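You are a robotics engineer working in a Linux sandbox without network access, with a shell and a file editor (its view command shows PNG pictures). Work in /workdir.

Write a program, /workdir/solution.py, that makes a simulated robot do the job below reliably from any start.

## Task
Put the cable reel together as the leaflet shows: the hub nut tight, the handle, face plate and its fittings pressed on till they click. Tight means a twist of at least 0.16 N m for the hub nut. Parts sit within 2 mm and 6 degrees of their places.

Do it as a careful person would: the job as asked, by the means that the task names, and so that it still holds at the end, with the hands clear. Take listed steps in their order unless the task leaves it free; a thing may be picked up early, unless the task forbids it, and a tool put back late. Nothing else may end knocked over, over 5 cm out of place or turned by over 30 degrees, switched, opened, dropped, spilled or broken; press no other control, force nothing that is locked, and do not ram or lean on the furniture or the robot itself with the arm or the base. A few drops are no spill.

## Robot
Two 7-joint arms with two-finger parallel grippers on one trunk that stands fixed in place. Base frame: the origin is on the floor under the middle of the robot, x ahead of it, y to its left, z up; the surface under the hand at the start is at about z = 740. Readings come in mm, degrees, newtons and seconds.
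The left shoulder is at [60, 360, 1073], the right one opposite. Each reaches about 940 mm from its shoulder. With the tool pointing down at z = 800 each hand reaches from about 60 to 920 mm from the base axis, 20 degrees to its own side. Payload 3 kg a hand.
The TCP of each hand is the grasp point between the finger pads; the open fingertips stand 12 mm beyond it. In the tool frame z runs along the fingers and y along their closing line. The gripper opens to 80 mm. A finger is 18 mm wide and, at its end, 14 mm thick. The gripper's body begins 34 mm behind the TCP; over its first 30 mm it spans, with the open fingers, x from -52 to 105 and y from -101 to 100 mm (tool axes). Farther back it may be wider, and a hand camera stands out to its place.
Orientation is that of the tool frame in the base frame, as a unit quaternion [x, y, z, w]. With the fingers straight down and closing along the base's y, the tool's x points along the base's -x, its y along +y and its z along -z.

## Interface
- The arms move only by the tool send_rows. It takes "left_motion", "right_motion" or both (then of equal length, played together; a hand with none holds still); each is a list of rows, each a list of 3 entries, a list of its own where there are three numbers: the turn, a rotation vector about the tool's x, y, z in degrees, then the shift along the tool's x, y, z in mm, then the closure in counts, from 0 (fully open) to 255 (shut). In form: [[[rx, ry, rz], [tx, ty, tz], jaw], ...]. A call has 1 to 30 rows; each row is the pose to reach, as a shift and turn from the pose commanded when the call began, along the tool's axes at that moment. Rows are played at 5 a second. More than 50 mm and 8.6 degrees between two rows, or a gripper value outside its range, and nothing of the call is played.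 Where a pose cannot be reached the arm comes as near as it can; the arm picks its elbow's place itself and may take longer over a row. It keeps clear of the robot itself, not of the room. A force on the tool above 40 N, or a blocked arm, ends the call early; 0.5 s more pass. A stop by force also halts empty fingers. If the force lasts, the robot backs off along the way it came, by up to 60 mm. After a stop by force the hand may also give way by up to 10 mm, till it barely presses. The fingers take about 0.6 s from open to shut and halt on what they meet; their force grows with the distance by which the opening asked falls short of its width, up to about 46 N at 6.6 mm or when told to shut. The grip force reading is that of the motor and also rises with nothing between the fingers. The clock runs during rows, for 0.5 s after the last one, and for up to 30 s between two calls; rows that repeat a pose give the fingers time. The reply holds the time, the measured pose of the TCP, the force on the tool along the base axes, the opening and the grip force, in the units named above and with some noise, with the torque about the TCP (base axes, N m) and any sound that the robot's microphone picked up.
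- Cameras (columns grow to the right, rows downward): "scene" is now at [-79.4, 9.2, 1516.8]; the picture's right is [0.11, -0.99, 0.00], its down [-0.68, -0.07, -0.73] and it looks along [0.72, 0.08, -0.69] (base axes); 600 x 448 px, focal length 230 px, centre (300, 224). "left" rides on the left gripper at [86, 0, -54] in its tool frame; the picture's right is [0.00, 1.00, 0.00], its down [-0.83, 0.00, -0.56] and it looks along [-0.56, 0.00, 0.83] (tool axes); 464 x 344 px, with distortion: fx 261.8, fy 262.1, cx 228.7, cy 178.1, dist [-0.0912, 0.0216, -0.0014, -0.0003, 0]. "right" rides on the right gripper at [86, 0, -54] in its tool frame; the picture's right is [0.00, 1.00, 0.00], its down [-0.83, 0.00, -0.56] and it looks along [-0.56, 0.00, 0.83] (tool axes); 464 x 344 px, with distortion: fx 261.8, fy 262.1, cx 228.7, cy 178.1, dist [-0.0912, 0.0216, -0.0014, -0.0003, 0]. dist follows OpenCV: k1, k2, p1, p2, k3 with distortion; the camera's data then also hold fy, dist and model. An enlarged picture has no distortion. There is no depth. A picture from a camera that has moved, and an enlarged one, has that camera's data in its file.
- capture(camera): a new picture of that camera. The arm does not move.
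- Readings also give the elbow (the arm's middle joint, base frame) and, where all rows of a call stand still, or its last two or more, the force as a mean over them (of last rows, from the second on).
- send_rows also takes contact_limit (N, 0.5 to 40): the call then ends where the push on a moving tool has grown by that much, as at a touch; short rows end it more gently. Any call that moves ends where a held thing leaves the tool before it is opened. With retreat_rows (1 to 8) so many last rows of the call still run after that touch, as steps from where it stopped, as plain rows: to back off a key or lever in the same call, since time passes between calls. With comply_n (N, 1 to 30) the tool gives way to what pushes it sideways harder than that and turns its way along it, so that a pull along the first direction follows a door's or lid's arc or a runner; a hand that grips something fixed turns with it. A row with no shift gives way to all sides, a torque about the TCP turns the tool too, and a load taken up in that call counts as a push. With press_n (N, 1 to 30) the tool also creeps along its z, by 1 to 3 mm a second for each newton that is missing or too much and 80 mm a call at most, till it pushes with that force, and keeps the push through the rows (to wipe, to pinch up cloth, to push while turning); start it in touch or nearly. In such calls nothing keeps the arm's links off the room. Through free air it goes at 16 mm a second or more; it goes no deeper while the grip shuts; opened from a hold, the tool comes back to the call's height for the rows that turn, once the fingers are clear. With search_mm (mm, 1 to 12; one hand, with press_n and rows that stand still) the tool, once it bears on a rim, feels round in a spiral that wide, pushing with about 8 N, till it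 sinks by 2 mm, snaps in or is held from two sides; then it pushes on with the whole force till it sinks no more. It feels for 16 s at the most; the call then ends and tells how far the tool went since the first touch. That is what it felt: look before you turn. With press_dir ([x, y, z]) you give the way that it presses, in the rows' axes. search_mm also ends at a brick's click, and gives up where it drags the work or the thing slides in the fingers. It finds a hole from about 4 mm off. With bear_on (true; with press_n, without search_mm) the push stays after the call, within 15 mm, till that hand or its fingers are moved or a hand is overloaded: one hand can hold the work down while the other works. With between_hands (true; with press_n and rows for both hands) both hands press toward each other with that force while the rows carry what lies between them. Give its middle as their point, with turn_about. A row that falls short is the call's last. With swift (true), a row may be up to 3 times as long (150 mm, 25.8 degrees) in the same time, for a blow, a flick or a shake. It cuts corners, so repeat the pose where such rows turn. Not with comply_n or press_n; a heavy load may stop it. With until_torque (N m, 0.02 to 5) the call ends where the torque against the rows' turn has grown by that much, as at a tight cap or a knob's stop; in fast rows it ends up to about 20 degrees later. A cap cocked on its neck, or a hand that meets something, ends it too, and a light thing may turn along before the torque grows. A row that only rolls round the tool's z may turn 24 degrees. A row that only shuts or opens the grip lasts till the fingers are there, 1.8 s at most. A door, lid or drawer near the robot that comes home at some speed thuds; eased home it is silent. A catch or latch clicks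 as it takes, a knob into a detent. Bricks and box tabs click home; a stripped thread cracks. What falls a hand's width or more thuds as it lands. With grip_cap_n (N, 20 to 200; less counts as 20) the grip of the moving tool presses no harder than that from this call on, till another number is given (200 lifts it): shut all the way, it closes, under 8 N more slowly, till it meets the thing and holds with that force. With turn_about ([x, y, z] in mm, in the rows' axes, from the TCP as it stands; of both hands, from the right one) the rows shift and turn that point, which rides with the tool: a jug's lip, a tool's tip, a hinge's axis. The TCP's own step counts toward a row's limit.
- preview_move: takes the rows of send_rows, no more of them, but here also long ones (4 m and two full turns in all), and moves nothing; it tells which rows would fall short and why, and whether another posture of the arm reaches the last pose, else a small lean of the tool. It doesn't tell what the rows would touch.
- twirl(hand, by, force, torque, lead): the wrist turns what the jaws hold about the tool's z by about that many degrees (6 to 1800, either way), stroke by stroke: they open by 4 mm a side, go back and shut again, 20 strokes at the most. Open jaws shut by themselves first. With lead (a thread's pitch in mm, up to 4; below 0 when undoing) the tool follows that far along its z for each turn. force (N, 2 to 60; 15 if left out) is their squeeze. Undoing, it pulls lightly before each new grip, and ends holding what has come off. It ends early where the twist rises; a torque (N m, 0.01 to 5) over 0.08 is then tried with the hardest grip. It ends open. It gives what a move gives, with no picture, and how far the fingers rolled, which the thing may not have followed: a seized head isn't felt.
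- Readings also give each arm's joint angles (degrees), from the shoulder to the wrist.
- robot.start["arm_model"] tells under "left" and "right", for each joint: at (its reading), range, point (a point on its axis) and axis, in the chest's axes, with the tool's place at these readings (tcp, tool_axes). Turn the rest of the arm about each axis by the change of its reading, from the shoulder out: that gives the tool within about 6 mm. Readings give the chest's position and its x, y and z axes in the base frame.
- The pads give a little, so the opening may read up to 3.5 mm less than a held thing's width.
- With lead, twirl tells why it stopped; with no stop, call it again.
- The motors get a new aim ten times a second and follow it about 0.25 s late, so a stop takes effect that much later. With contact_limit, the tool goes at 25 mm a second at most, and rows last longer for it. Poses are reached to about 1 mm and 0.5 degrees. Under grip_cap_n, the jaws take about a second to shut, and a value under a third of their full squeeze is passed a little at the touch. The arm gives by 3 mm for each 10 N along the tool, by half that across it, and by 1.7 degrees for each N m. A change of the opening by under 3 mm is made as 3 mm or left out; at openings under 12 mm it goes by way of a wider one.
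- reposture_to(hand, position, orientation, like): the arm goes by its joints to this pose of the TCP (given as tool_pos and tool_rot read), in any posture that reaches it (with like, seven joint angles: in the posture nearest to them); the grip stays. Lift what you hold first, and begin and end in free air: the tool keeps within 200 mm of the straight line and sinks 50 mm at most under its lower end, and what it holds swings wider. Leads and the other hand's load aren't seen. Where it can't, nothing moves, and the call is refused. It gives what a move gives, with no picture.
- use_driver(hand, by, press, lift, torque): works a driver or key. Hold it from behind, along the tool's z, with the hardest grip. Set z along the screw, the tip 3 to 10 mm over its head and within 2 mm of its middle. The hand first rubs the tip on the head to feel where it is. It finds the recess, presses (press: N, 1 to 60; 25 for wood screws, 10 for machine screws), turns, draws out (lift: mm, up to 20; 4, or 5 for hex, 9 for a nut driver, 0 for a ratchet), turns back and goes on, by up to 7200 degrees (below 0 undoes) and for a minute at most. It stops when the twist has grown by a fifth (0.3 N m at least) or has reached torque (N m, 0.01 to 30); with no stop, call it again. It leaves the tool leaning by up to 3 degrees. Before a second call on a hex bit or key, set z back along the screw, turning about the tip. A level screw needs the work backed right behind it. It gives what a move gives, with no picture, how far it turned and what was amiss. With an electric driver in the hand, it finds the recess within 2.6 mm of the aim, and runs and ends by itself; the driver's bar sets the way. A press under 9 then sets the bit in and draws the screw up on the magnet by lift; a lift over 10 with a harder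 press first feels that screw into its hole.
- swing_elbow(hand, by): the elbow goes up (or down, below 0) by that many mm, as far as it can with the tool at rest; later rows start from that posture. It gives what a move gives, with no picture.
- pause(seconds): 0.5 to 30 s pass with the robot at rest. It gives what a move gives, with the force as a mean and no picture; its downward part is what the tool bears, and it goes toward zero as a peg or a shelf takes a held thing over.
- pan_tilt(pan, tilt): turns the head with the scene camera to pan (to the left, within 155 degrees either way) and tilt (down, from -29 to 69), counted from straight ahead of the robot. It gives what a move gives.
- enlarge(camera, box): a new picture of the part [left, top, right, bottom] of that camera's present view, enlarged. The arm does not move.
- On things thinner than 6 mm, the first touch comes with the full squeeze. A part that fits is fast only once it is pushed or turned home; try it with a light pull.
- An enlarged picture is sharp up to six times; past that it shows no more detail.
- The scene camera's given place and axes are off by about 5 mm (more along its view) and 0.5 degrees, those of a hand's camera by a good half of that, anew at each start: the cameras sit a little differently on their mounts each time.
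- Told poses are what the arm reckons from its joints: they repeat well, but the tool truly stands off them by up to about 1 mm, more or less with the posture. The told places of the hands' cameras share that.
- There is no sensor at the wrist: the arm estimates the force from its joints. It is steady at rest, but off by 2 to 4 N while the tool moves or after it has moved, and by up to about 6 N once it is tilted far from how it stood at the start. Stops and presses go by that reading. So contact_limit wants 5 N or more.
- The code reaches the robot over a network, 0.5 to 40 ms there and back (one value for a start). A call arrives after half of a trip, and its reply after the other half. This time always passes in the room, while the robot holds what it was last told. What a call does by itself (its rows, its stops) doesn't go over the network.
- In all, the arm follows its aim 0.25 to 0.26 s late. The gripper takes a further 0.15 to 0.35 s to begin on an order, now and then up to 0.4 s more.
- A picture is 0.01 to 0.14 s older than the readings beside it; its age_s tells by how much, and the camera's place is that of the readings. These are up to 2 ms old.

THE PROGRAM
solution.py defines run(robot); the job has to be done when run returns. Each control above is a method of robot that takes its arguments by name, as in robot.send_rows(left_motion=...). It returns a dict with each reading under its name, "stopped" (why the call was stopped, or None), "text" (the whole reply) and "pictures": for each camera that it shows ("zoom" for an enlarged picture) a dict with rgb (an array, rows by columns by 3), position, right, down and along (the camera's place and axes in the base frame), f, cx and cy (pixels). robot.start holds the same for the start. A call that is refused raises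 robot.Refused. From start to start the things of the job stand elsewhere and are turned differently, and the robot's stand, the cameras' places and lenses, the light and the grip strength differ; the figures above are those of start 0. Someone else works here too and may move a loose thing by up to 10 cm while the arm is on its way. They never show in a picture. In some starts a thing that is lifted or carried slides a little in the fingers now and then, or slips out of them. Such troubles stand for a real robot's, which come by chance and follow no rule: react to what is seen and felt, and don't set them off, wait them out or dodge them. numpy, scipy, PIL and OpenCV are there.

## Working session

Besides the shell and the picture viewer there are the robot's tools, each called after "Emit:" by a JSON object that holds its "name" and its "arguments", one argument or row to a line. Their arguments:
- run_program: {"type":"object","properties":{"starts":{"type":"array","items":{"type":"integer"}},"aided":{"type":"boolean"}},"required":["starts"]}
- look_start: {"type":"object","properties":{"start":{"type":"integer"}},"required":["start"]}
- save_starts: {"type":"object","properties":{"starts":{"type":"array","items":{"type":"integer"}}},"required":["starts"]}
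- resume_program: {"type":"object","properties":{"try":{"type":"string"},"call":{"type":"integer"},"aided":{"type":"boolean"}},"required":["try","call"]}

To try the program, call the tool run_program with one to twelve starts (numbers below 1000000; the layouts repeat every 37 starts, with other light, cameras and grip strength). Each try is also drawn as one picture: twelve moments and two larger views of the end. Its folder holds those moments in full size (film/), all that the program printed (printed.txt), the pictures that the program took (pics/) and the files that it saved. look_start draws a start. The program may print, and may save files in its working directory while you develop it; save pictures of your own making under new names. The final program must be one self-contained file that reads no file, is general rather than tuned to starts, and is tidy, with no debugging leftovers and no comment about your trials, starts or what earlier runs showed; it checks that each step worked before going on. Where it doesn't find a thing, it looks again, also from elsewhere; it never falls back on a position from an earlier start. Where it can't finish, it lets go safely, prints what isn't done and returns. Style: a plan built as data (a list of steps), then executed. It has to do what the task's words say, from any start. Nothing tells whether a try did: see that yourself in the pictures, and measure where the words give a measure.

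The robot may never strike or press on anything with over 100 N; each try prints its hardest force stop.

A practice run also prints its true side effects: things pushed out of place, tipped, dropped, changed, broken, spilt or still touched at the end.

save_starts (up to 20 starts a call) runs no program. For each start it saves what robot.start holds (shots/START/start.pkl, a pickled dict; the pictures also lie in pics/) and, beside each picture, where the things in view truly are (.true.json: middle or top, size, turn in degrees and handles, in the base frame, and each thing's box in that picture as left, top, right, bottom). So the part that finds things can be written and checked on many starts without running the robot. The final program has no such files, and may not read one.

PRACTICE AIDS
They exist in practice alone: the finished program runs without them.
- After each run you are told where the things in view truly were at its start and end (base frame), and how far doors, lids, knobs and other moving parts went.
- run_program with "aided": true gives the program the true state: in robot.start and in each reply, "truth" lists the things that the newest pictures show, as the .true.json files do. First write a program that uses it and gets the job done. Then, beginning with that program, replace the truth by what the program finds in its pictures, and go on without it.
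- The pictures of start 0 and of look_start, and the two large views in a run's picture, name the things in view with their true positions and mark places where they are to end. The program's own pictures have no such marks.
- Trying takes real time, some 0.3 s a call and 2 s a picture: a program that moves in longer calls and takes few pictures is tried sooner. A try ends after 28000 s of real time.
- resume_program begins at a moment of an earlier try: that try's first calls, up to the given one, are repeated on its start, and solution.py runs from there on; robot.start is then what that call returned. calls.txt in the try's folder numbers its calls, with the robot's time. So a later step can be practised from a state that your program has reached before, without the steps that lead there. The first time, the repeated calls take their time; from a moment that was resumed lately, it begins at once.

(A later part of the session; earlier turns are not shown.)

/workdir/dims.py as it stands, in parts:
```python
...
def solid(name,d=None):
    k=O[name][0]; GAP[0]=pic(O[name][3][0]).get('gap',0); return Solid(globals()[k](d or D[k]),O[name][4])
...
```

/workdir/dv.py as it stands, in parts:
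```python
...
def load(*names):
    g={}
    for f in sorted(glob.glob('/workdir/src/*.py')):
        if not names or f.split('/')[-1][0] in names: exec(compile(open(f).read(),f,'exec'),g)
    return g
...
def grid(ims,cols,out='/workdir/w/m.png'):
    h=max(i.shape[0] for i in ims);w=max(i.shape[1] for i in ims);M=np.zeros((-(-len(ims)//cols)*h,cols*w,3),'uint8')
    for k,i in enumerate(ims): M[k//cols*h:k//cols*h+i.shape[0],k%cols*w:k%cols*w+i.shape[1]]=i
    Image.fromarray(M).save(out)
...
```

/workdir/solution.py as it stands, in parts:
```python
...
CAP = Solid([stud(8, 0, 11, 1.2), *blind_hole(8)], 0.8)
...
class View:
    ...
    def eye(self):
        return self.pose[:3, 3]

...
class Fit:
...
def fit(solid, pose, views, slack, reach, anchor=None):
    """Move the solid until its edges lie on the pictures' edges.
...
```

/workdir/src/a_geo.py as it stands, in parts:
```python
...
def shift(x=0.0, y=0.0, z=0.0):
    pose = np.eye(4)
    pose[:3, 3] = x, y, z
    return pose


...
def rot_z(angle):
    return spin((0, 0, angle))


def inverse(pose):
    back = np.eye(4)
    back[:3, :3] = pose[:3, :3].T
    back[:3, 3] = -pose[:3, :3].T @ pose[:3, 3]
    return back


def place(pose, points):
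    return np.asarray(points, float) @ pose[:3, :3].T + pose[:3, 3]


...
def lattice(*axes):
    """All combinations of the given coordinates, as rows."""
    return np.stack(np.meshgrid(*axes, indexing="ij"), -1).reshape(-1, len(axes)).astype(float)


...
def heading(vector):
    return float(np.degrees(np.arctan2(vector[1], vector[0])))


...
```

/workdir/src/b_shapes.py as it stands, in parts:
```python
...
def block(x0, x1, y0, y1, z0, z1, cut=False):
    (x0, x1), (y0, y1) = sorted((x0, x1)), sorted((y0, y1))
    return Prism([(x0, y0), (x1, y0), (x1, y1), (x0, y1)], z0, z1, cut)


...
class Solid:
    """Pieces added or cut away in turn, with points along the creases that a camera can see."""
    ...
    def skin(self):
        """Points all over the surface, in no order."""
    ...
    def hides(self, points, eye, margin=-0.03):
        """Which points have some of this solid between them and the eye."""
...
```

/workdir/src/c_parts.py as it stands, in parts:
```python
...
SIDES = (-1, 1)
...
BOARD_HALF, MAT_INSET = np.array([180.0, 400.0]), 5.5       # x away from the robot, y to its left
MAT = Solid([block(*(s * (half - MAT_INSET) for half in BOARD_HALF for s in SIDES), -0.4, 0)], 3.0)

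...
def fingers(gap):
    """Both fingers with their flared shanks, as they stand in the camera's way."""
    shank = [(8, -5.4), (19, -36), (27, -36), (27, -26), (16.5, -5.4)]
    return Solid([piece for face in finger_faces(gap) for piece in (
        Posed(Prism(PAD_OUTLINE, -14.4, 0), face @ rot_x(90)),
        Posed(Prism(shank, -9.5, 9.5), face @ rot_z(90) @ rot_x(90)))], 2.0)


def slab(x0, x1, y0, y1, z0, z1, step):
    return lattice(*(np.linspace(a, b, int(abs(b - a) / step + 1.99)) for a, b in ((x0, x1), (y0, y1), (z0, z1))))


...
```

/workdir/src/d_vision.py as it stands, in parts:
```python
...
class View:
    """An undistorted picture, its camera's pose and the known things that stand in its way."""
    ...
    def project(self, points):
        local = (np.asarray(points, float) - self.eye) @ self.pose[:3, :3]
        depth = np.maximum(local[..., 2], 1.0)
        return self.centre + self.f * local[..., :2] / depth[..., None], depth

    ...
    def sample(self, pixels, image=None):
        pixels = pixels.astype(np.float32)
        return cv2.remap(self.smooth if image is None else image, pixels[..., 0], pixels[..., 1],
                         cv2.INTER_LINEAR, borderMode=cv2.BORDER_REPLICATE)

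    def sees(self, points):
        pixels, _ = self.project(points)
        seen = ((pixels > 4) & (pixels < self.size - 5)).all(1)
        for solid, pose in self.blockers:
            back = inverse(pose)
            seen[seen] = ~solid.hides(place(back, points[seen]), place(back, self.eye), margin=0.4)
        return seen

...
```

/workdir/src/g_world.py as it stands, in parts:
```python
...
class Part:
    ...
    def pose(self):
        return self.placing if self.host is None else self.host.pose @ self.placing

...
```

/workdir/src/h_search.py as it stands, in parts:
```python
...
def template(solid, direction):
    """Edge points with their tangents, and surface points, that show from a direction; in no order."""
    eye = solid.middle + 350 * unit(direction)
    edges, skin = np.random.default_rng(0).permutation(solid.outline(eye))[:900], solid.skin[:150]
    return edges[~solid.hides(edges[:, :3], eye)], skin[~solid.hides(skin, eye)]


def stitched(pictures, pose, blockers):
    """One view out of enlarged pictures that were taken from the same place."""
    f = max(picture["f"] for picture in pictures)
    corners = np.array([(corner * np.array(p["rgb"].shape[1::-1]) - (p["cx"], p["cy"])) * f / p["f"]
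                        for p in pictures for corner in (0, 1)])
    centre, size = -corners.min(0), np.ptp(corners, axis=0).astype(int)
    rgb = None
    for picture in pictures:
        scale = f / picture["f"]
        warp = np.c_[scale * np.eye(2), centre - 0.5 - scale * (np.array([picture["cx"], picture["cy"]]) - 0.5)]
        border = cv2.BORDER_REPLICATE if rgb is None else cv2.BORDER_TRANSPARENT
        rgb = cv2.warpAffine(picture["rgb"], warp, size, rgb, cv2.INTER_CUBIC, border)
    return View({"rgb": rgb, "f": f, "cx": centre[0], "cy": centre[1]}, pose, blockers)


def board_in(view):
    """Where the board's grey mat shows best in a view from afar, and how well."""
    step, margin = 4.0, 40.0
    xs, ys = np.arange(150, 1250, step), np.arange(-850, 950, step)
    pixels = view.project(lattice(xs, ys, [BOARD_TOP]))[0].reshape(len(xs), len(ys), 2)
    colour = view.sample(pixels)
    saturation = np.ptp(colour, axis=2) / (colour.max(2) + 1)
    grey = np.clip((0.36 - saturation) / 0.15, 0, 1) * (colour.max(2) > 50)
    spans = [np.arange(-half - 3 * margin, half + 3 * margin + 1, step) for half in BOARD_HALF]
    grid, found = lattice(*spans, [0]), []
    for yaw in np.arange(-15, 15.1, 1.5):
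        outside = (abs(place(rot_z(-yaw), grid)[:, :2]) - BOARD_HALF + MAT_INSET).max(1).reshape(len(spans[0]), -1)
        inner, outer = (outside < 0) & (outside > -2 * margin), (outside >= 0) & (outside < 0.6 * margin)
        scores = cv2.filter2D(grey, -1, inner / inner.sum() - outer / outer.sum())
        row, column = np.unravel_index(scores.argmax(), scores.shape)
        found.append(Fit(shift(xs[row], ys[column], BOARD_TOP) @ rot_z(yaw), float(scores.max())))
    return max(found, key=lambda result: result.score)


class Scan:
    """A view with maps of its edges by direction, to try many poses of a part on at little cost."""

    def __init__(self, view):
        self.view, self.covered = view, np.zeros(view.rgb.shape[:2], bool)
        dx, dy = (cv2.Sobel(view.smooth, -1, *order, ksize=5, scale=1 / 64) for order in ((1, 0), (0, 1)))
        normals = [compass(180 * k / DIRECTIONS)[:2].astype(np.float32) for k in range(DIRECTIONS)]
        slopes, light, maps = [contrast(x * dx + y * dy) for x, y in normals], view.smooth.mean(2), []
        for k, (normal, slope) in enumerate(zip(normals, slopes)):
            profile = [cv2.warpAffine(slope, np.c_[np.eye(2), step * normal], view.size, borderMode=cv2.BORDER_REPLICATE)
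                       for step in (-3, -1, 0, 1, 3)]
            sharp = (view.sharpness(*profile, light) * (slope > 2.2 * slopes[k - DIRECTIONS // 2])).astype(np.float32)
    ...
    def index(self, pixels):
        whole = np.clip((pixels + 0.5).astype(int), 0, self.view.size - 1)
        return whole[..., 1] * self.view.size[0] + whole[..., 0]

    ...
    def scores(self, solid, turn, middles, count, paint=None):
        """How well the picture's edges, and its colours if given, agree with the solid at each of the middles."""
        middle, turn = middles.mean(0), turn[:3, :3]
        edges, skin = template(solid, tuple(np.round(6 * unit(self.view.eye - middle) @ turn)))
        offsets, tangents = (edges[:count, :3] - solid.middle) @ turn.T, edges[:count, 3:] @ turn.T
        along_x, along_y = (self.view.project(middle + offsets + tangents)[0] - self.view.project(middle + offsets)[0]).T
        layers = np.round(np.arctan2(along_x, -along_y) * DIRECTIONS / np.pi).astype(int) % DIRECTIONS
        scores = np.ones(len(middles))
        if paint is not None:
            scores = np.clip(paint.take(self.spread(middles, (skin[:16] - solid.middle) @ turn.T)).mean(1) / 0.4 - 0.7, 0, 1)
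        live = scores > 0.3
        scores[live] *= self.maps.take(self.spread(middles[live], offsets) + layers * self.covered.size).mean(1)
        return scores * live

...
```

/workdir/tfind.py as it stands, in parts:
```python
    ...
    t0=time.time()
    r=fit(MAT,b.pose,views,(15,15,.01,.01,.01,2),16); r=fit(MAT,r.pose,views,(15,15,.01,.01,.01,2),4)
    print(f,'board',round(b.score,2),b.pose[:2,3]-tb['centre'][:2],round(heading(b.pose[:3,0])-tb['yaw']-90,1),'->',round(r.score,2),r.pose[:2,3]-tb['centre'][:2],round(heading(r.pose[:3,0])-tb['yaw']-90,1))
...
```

View /workdir/w/f_018_start12.png

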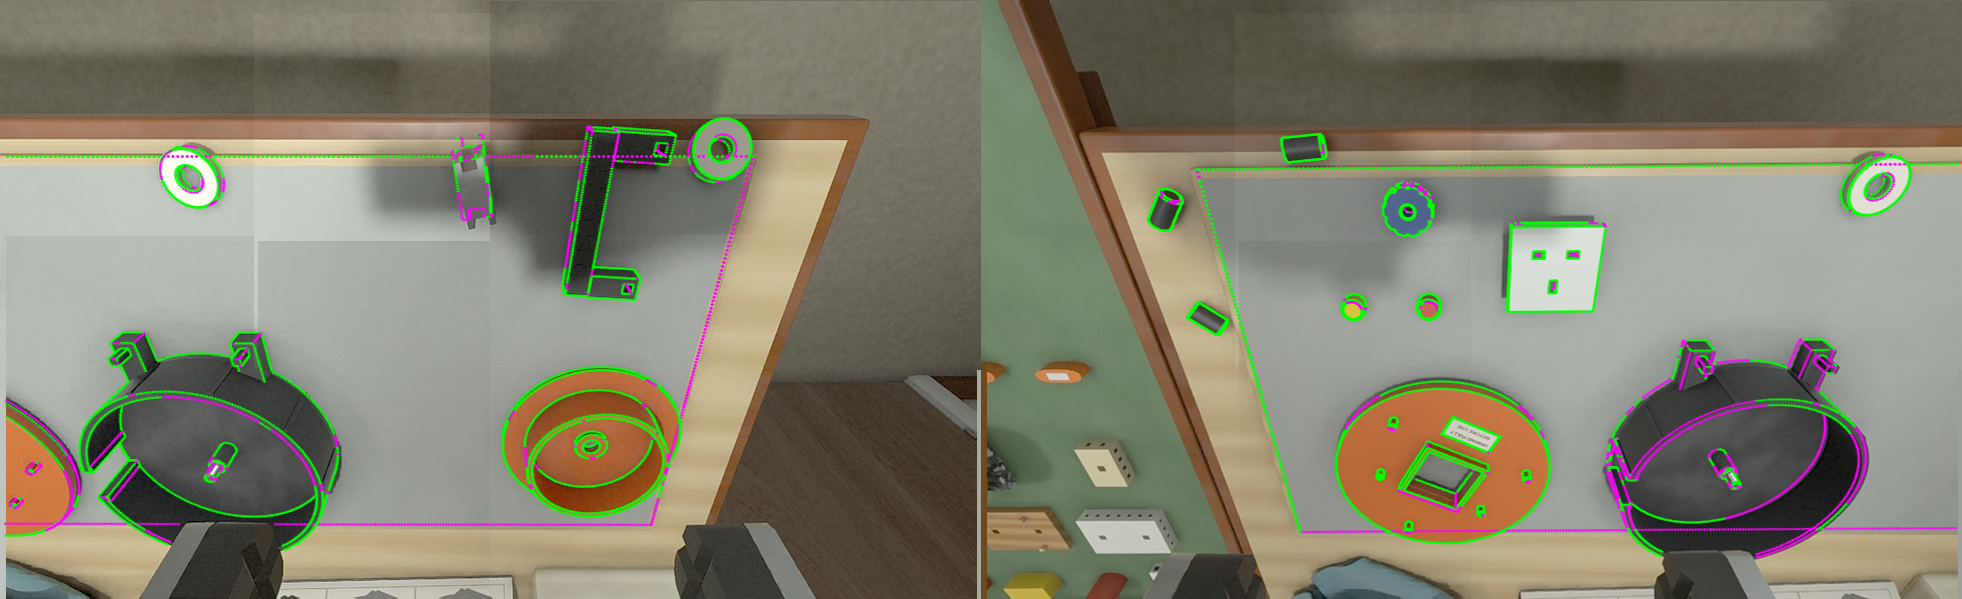

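```bash
cd /workdir && python - <<'EOF'
p='/workdir/src/h_search.py'; s=open(p).read()
a=s.index("    rgb = None\n"); b=s.index("    return View({\"rgb\": rgb")
s=s[:a]+'''    total = 0
    for picture in pictures:
        scale, (height, width) = f / picture["f"], picture["rgb"].shape[:2]
        warp = np.c_[scale * np.eye(2), centre - 0.5 - scale * (np.array([picture["cx"], picture["cy"]]) - 0.5)]
        weight = np.outer(*(np.minimum(np.bartlett(length) + 0.002, 0.4) for length in (height, width)))[..., None]
        tile = (np.dstack([picture["rgb"], np.ones((height, width))]) * weight).astype(np.float32)
        total = total + cv2.warpAffine(tile, warp, size, flags=cv2.INTER_CUBIC)
    rgb = np.clip(total[..., :3] / np.maximum(total[..., 3:], 1e-9), 0, 255)
'''+s[b:]
s=s.replace("[:900], solid.skin[:150]","[:int(9 * solid.radius)], solid.skin[:60]").replace("np.round(6 * unit","np.round(4 * unit")
s=s.replace('''class Scan:''','''def board_near(pose, views):
    """The board's pose, from the edges of its mat and its rim."""
    rough = fit(BOARD, pose, views, (15, 15, 0.01, 0.01, 0.01, 2), 16).pose
    seeds = [rough @ shift(x, y) for x in (-5, 0, 5) for y in (-5, 0, 5)]
    return max((fit(BOARD, seed, views, (5, 5, 0.01, 0.01, 0.01, 0.5), 3) for seed in seeds), key=lambda result: result.score)


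class Scan:''')
open(p,'w').write(s)
p='/workdir/src/c_parts.py'; s=open(p).read()
s=s.replace('''MAT = Solid([block(*(s * (half - MAT_INSET) for half in BOARD_HALF for s in SIDES), -0.4, 0)], 3.0)''','''BOARD = Solid([block(*(s * (half - inset) for half in BOARD_HALF for s in SIDES), low, high)
               for inset, low, high in ((0, -9.5, -0.3), (MAT_INSET, -0.3, 0))], 4.0)''')
open(p,'w').write(s)
p='/workdir/tfind.py'; s=open(p).read()
s=s.replace("r=fit(MAT,b.pose,views,(15,15,.01,.01,.01,2),16); r=fit(MAT,r.pose,views,(15,15,.01,.01,.01,2),4)","r=board_near(b.pose,views)").replace("(MAT,","(BOARD,")
open(p,'w').write(s)
EOF
export OMP_NUM_THREADS=1; (python tfind.py 017_start{0,1,2,3,4,5,6,7} > w/a.txt 2>&1 &  python tfind.py 017_start9 018_start{8,10,12,13,15,17,19} > w/b.txt 2>&1; wait); cat w/a.txt w/b.txt | sed -E 's/ [0-9]\.[0-9]s//g'
```

```text
017_start0 board 0.65 [-14.  -4.] 0.0 -> 0.51 [-4.5  2.9] 0.5
   scan | shell 0.59 | plate 0.71 | drum 0.80 | handle 0.70 (0.31) | module 0.80 (0.23) | nut 0.67 | washer 0.80 0.76 | cap 0.58[e6 y0 t90/0] | lens 0.80 | guide 0.79 (0.29) 15.2s | peg 0.82 0.79 0.69 (0.64)
017_start1 board 0.66 [ 2. -4.] 0.0 -> 0.52 [-0.3  0.8] 0.1
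   scan | shell 0.64 (0.51) | plate 0.72 | drum 0.81 | handle 0.58[e771 y96 t3/0] (0.56) | module 0.72 (0.66) | nut 0.64 | washer 0.87[e1 y0 t15/0] 0.83 | cap 0.82 | lens 0.71 | guide 0.83 12.7s | peg 0.81 0.78 0.76 (0.55)
017_start2 board 0.65 [-8. -2.] 0.0 -> 0.43 [-0.3  0.5] -0.4
   scan | shell 0.62 (0.25) | plate 0.68 | drum 0.84 | handle 0.77 | module 0.72 (0.40) | nut 0.60 | washer 0.88 0.74[e2 y0 t14/29] (0.70) | cap 0.79 | lens 0.83 | guide 0.71 (0.25) 11.9s | peg 0.82 0.80 0.76 (0.48)
017_start3 board 0.54 [ 6. -4.] 0.0 -> 0.51 [-1.2  0.2] -0.1
   scan | shell 0.61 | plate 0.67 | drum 0.87 | handle 0.70 (0.32) | module 0.39[e10 y5 t0/0] (0.23) | nut 0.67 | washer 0.80 0.65 | cap 0.61[e5 y0 t90/0] | lens 0.66 | guide 0.88 (0.56) 13.5s | peg 0.89 0.76 0.69
017_start4 board 0.66 [-10.   4.] 0.0 -> 0.52 [-0.8  0.3] -0.0
   scan | shell 0.66 | plate 0.75 | drum 0.86 | handle 0.86 | module 0.81 (0.22) | nut 0.65 | washer 0.89 0.86[e1 y0 t15/0] | cap 0.77 | lens 0.71 | guide 0.62 (0.26) 12.7s | peg 0.81 0.77 0.75
017_start5 board 0.67 [-4. -8.] 0.0 -> 0.53 [-1.3 -0.7] -0.3
   scan | shell 0.59 (0.32) | plate 0.71 | drum 0.86 | handle 0.67 (0.35) | module 0.61 (0.31) | nut 0.67 (0.42) | washer 0.91 0.89 | cap 0.85 | lens 0.80 | guide 0.60 (0.28) 13.9s | peg 0.84 0.81 0.80 (0.64)
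017_start6 board 0.6 [0. 0.] 0.0 -> 0.43 [ 0.7 -0.2] -0.1
   scan | shell 0.60 | plate 0.66 | drum 0.81 | handle 0.82 | module 0.41[e5 y-98 t28/0] (0.21) | nut 0.45[e4 y0 t6/40] | washer 0.77 0.72 | cap 0.73 | lens 0.75 | guide 0.60 (0.25) 13.1s | peg 0.79 0.75 0.67 (0.26)
017_start7 board 0.59 [14.  0.] 0.0 -> 0.51 [-0.2  0.5] -0.0
   scan | shell 0.63 | plate 0.65 | drum 0.87 | handle 0.82 | module 0.63 (0.28) | nut 0.69 | washer 0.83 0.80[e2 y0 t19/0] | cap 0.73 | lens 0.52 | guide 0.50[e8 y22 t0/0] (0.27) 12.8s | peg 0.78 0.75 0.72
017_start9 board 0.59 [-442. -748.] -6.0 -> 0.13 [-422.3 -748.3] -6.6
   scan | shell 0.29[e542 y89 t6/0] | plate MISSING | drum MISSING | handle 0.37[e684 y74 t10/0] | module MISSING | nut MISSING | washer MISSING | cap MISSING | lens MISSING | guide MISSING | peg 0.32[e122 y0 t79/90] 0.23[e152 y0 t89/90] MISSING
018_start8 board 0.64 [-8. -5.] -0.5 -> 0.43 [-1.  -0.8] -0.2
   scan | shell 0.64 | plate 0.60 | drum 0.84 | handle 0.69 (0.43) | module 0.69 (0.45) | nut 0.62 | washer 0.88[e1 y0 t18/0] 0.87 | cap 0.57[e4 y0 t90/0] | lens 0.75 | guide 0.59 (0.28) 12.3s | peg 0.71 0.70 0.65
018_start10 board 0.63 [-4.  4.] 0.0 -> 0.51 [-0.3  0.2] 0.1
   scan | shell 0.66 (0.34) | plate 0.71 | drum 0.89 | handle 0.69 (0.32) | module 0.41[e29 y-90 t0/0] (0.25) | nut 0.68 | washer 0.91 0.84 | cap 0.77 | lens 0.86 | guide 0.82 (0.30) 12.7s | peg 0.91 0.85 0.74[e7 y0 t101/127]
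018_start12 board 0.56 [4. 2.] 0.0 -> 0.53 [-0.5  1.8] 0.0
   scan | shell 0.65 | plate 0.68 | drum 0.89 | handle 0.60 (0.55) | module 0.67 (0.26) | nut 0.61 | washer 0.86 0.60 | cap 0.77 | lens 0.82 | guide 0.61 (0.43) 13.5s | peg 0.76 0.73 0.50[e42 y0 t90/90] (0.41)
018_start13 board 0.64 [ 4. -2.] 0.0 -> 0.52 [-0.   0.6] -0.0
   scan | shell 0.52 (0.30) | plate 0.67 | drum 0.83 | handle 0.70 (0.25) | module 0.74 (0.36) | nut 0.57 | washer 0.84 0.82 | cap 0.81 | lens 0.74 | guide 0.73 (0.26) 11.9s | peg 0.76 0.60[e7 y0 t95/62] 0.40[e10 y0 t97/62]
018_start15 board 0.58 [2. 4.] 0.0 -> 0.48 [-0.3  0.1] 0.1
   scan | shell 0.63 (0.49) | plate 0.73 | drum 0.91 | handle 0.75 (0.25) | module 0.63 (0.56) | nut 0.66 | washer 0.88 0.86 | cap 0.77 | lens 0.79 | guide 0.80 (0.51) 13.5s | peg 0.80 0.66 MISSING
018_start17 board 0.69 [-2.  0.] 0.0 -> 0.6 [ 0.4 -0.2] -0.0
   scan | shell 0.61 | plate 0.77 | drum 0.87 | handle 0.55 (0.21) | module 0.68 (0.46) | nut 0.61 (0.35) | washer 0.86 0.85 | cap 0.75 | lens 0.81 | guide 0.75 (0.57) 12.6s | peg 0.77 0.70 MISSING
018_start19 board 0.65 [-8.  4.] 0.0 -> 0.43 [-0.6  1.7] -0.0
   scan | shell 0.56 (0.22) | plate 0.62 | drum 0.78 | handle 0.56 (0.22) | module 0.67 (0.34) | nut 0.61 | washer 0.84 0.78 | cap 0.75 | lens 0.77 | guide 0.57 (0.27) 12.7s | peg 0.78[e5 y0 t72/90] 0.77 0.62[e4 y0 t82/65] (0.27)
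```

```bash
cd /workdir && cat > w/t.py <<'EOF'
import sys; sys.path.insert(0,'/workdir')
import numpy as np,cv2,dv,pickle
from PIL import Image
ims=[]
for f in ['017_start1','017_start3','017_start6','018_start10','018_start12','018_start13','018_start15','018_start17']:
    i=np.array(Image.open(f'w/f_{f}.png')); w=i.shape[1]//2; ims.append(cv2.resize(i[60:480,w:w+800],None,fx=.85,fy=.85,interpolation=cv2.INTER_AREA))
d=pickle.load(open('runs/017_start9/survey.pkl','rb')); ims.append(cv2.resize(d['scene'][0]['rgb'],None,fx=.8,fy=.8))
dv.grid(ims,3)
EOF
python w/t.py
```

```text
(no output)
```

View /workdir/w/m.png

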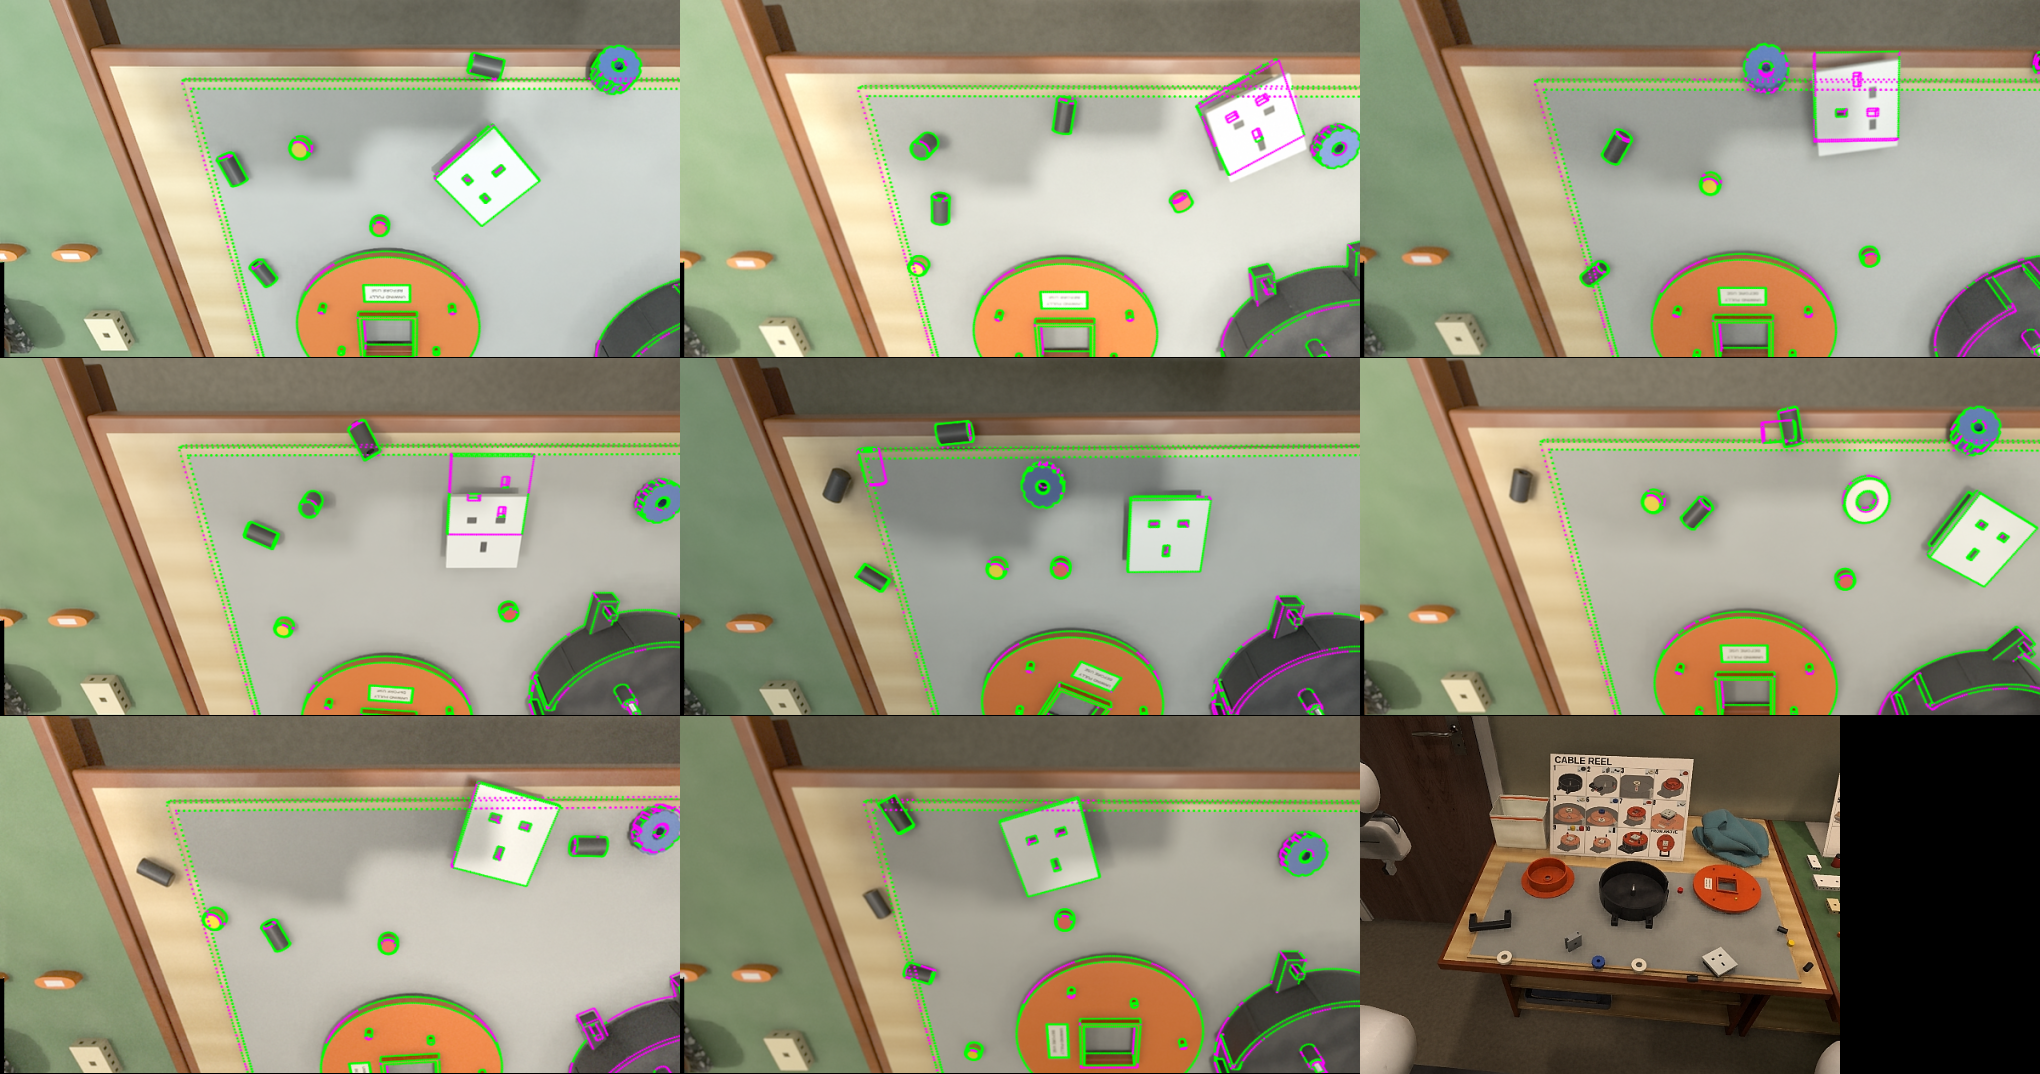

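```bash
cd /workdir && python - <<'EOF'
p='/workdir/src/h_search.py'; s=open(p).read()
a=s.index("def board_in(view)"); b=s.index("def board_near")
s=s[:a]+'''def board_in(view):
    """Where, in a view from afar, a grey mat of the board's size is bordered on all sides by wood."""
    step, band = 4.0, 22.0
    xs, ys = np.arange(100, 1300, step), np.arange(-900, 1000, step)
    pixels = view.project(lattice(xs, ys, [BOARD_TOP]))[0].reshape(len(xs), len(ys), 2)
    colour = view.sample(pixels)
    greyness = np.clip(np.log((colour[..., 2] + 8) / (colour[..., 0] + 8)), -1.2, 0.3)
    spans = [np.arange(-half - 120, half + 121, step) for half in BOARD_HALF]
    grid, found = lattice(*spans, [0]).reshape(len(spans[0]), -1, 3), []
    for yaw in np.arange(-15, 15.1, 1.5):
        local, sides = place(rot_z(-yaw), grid), []
        for axis, sign in itertools.product((0, 1), SIDES):
            beyond = sign * local[..., axis] - BOARD_HALF[axis] + MAT_INSET
            strip = (abs(beyond) < band) & (abs(local[..., 1 - axis]) < BOARD_HALF[1 - axis] - band)
            inner, outer = strip & (beyond < 0), strip & (beyond >= 0)
            sides.append(cv2.filter2D(greyness, -1, inner / inner.sum() - outer / outer.sum()))
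        scores = np.mean(np.sqrt(np.maximum(sides, 0)), 0) ** 2
        row, column = np.unravel_index(scores.argmax(), scores.shape)
        found.append(Fit(shift(xs[row], ys[column], BOARD_TOP) @ rot_z(yaw), float(scores.max())))
    return max(found, key=lambda result: result.score)


def tint_of(view, board):
    """The colour cast of a view, from the board's grey mat."""
    points = place(board, lattice(*(np.arange(20 - half, half - 20, 10) for half in BOARD_HALF), [0]))
    colours = view.sample(view.project(points[view.sees(points)])[0][None])[0] + 1
    return np.median(colours / colours.mean(1, keepdims=True), 0) if len(colours) > 100 else np.ones(3, np.float32)


'''+s[b:]
open(p,'w').write(s)
EOF
cat > w/t.py <<'EOF'
import sys; sys.path.insert(0,'/workdir')
import numpy as np,cv2,dv,pickle,glob,collections
globals().update(dv.load()); np.set_printoptions(suppress=True,linewidth=200,precision=2)
K={k.name:k for k in KINDS}; C=collections.defaultdict(list)
for f in sorted(glob.glob('runs/01[78]_start*/survey.pkl')):
    d=pickle.load(open(f,'rb')); b=board_in(View(*d['scene'])); tb=[t for t in d['truth'] if 'board' in t['name']][0]
    print(f[5:16],round(b.score,2),b.pose[:2,3]-tb['centre'][:2],round(heading(b.pose[:3,0])-tb['yaw']-90,1),end=' ; ')
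    B=shift(*tb['centre'][:2],749.5)@rot_z(tb['yaw']+90)
    for k in (0,7):
        _,cam,tool,gap=d['views'][k]; v=stitched([x[0] for x in d['views'][k+1:k+7]],cam,[(fingers(round(gap)),tool)]); t=tint_of(v,B)
        hsv=cv2.cvtColor((v.smooth/t/255).astype('f4'),cv2.COLOR_RGB2HSV); hsv[...,0]=(hsv[...,0]+20)%360-20
        def add(n,pts):
            pts=pts[v.sees(pts)]
            if len(pts)>3: px=v.project(pts)[0].round().astype(int); C[n].append(np.percentile(hsv[px[:,1],px[:,0]],[25,50,75],axis=0))
        for th in d['truth']:
            if th['name'] in K and (th['tilt']<3 or 'peg' in th['name']):
                S=K[th['name']].solid; P=shift(*th['centre'])@rot_z(th['yaw'])@shift(*-S.middle)
                if 'peg' in th['name'] or S is CAP: add(th['name'],np.array(th['centre'])+slab(-2,2,-2,2,-2,2,2))
                else: pts=S.skin[:200]; pts=pts[~S.hides(pts,place(inverse(P),v.eye))]; add(th['name'],place(P,pts))
        add('mat',place(B,slab(-170,170,-390,390,0,0,20))); add('wood',place(B,np.vstack([slab(-150,150,s*412,s*430,-9.5,-9.5,9) for s in SIDES]))); add('trim',place(B,slab(-199,-198,-400,400,-9.5,-9.5,9))); add('trim2',place(B,slab(-150,150,-452,-456,-9.5,-9.5,9)))
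print()
for n,c in C.items():
    c=np.array(c); print(f'{n:16s}',len(c),'q25 min',c[:,0].min(0),'med min',c[:,1].min(0),'med max',c[:,1].max(0),'q75 max',c[:,2].max(0))
EOF
python w/t.py
```

```text
017_start0/ 0.34 [-16.  -2.] 0.0 ; 017_start1/ 0.24 [ 0. -6.] 0.0 ; 017_start2/ 0.31 [-10.  -4.] 0.0 ; 017_start3/ 0.25 [ 204. -882.] 0.0 ; 017_start4/ 0.23 [-12.   2.] 0.0 ; 017_start5/ 0.33 [ -6. -10.] 0.0 ; 017_start6/ 0.25 [-2.  2.] 0.0 ; 017_start7/ 0.25 [-112. -878.] 0.0 ; 017_start8/ 0.35 [-6. -3.] -0.5 ; 017_start9/ 0.35 [-8. 10.] 0.0 ; 018_start10 0.33 [-10.   6.] 0.0 ; 018_start12 0.26 [2. 4.] 0.0 ; 018_start13 0.27 [ 2. -4.] 0.0 ; 018_start15 0.41 [ 180. -870.] 0.0 ; 018_start17 0.41 [-4. -2.] 0.0 ; 018_start19 0.29 [-130. -862.] 0.0 ; 018_start8/ 0.35 [-6. -3.] -0.5 ; 
reel shell       34 q25 min [29.45  0.02  0.06] med min [214.67   0.03   0.09] med max [271.69   0.06   0.19] q75 max [300.65   0.09   0.23]
lead guide       19 q25 min [27.3   0.01  0.11] med min [32.01  0.01  0.2 ] med max [228.25   0.16   0.67] q75 max [234.42   0.26   0.7 ]
nylon washer     47 q25 min [-2.28  0.01  0.24] med min [19.92  0.01  0.3 ] med max [248.08   0.18   0.93] q75 max [317.2    0.39   1.04]
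winding drum     26 q25 min [12.63  0.02  0.26] med min [13.46  0.82  0.3 ] med max [16.92  0.92  0.66] q75 max [57.09  0.97  0.75]
carrying handle  17 q25 min [29.99  0.02  0.03] med min [35.1   0.03  0.04] med max [196.29   0.22   0.18] q75 max [281.89   0.39   0.27]
hub nut          25 q25 min [87.87  0.02  0.19] med min [223.56   0.29   0.27] med max [227.2    0.61   0.68] q75 max [230.08   0.67   0.84]
face plate       34 q25 min [14.29  0.58  0.19] med min [15.65  0.82  0.55] med max [18.87  0.88  0.94] q75 max [20.01  0.89  0.96]
socket module    21 q25 min [54.16  0.01  0.11] med min [115.97   0.02   0.16] med max [265.46   0.09   1.06] q75 max [270.4    0.15   1.06]
mat              34 q25 min [23.85  0.    0.19] med min [95.64  0.01  0.32] med max [146.76   0.03   0.75] q75 max [227.9    0.15   0.81]
wood             34 q25 min [29.09  0.32  0.47] med min [34.31  0.34  0.52] med max [37.51  0.44  0.92] q75 max [38.23  0.47  0.95]
trim             34 q25 min [15.51  0.21  0.16] med min [16.62  0.22  0.18] med max [38.23  0.7   0.59] q75 max [41.62  0.74  0.66]
reset cap        22 q25 min [0.73 0.63 0.25] med min [1.02 0.65 0.58] med max [2.19 0.79 0.97] q75 max [2.33 0.81 0.97]
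pilot lens       17 q25 min [47.64  0.62  0.58] med min [47.69  0.62  0.63] med max [57.95  0.91  0.97] q75 max [58.04  0.93  0.97]
winding peg      54 q25 min [-11.83   0.02   0.03] med min [4.52 0.02 0.1 ] med max [313.96   0.11   0.28] q75 max [328.98   0.2    0.37]
trim2            17 q25 min [17.83  0.33  0.35] med min [18.89  0.36  0.37] med max [36.28  0.71  0.87] q75 max [37.89  0.76  0.93]
```

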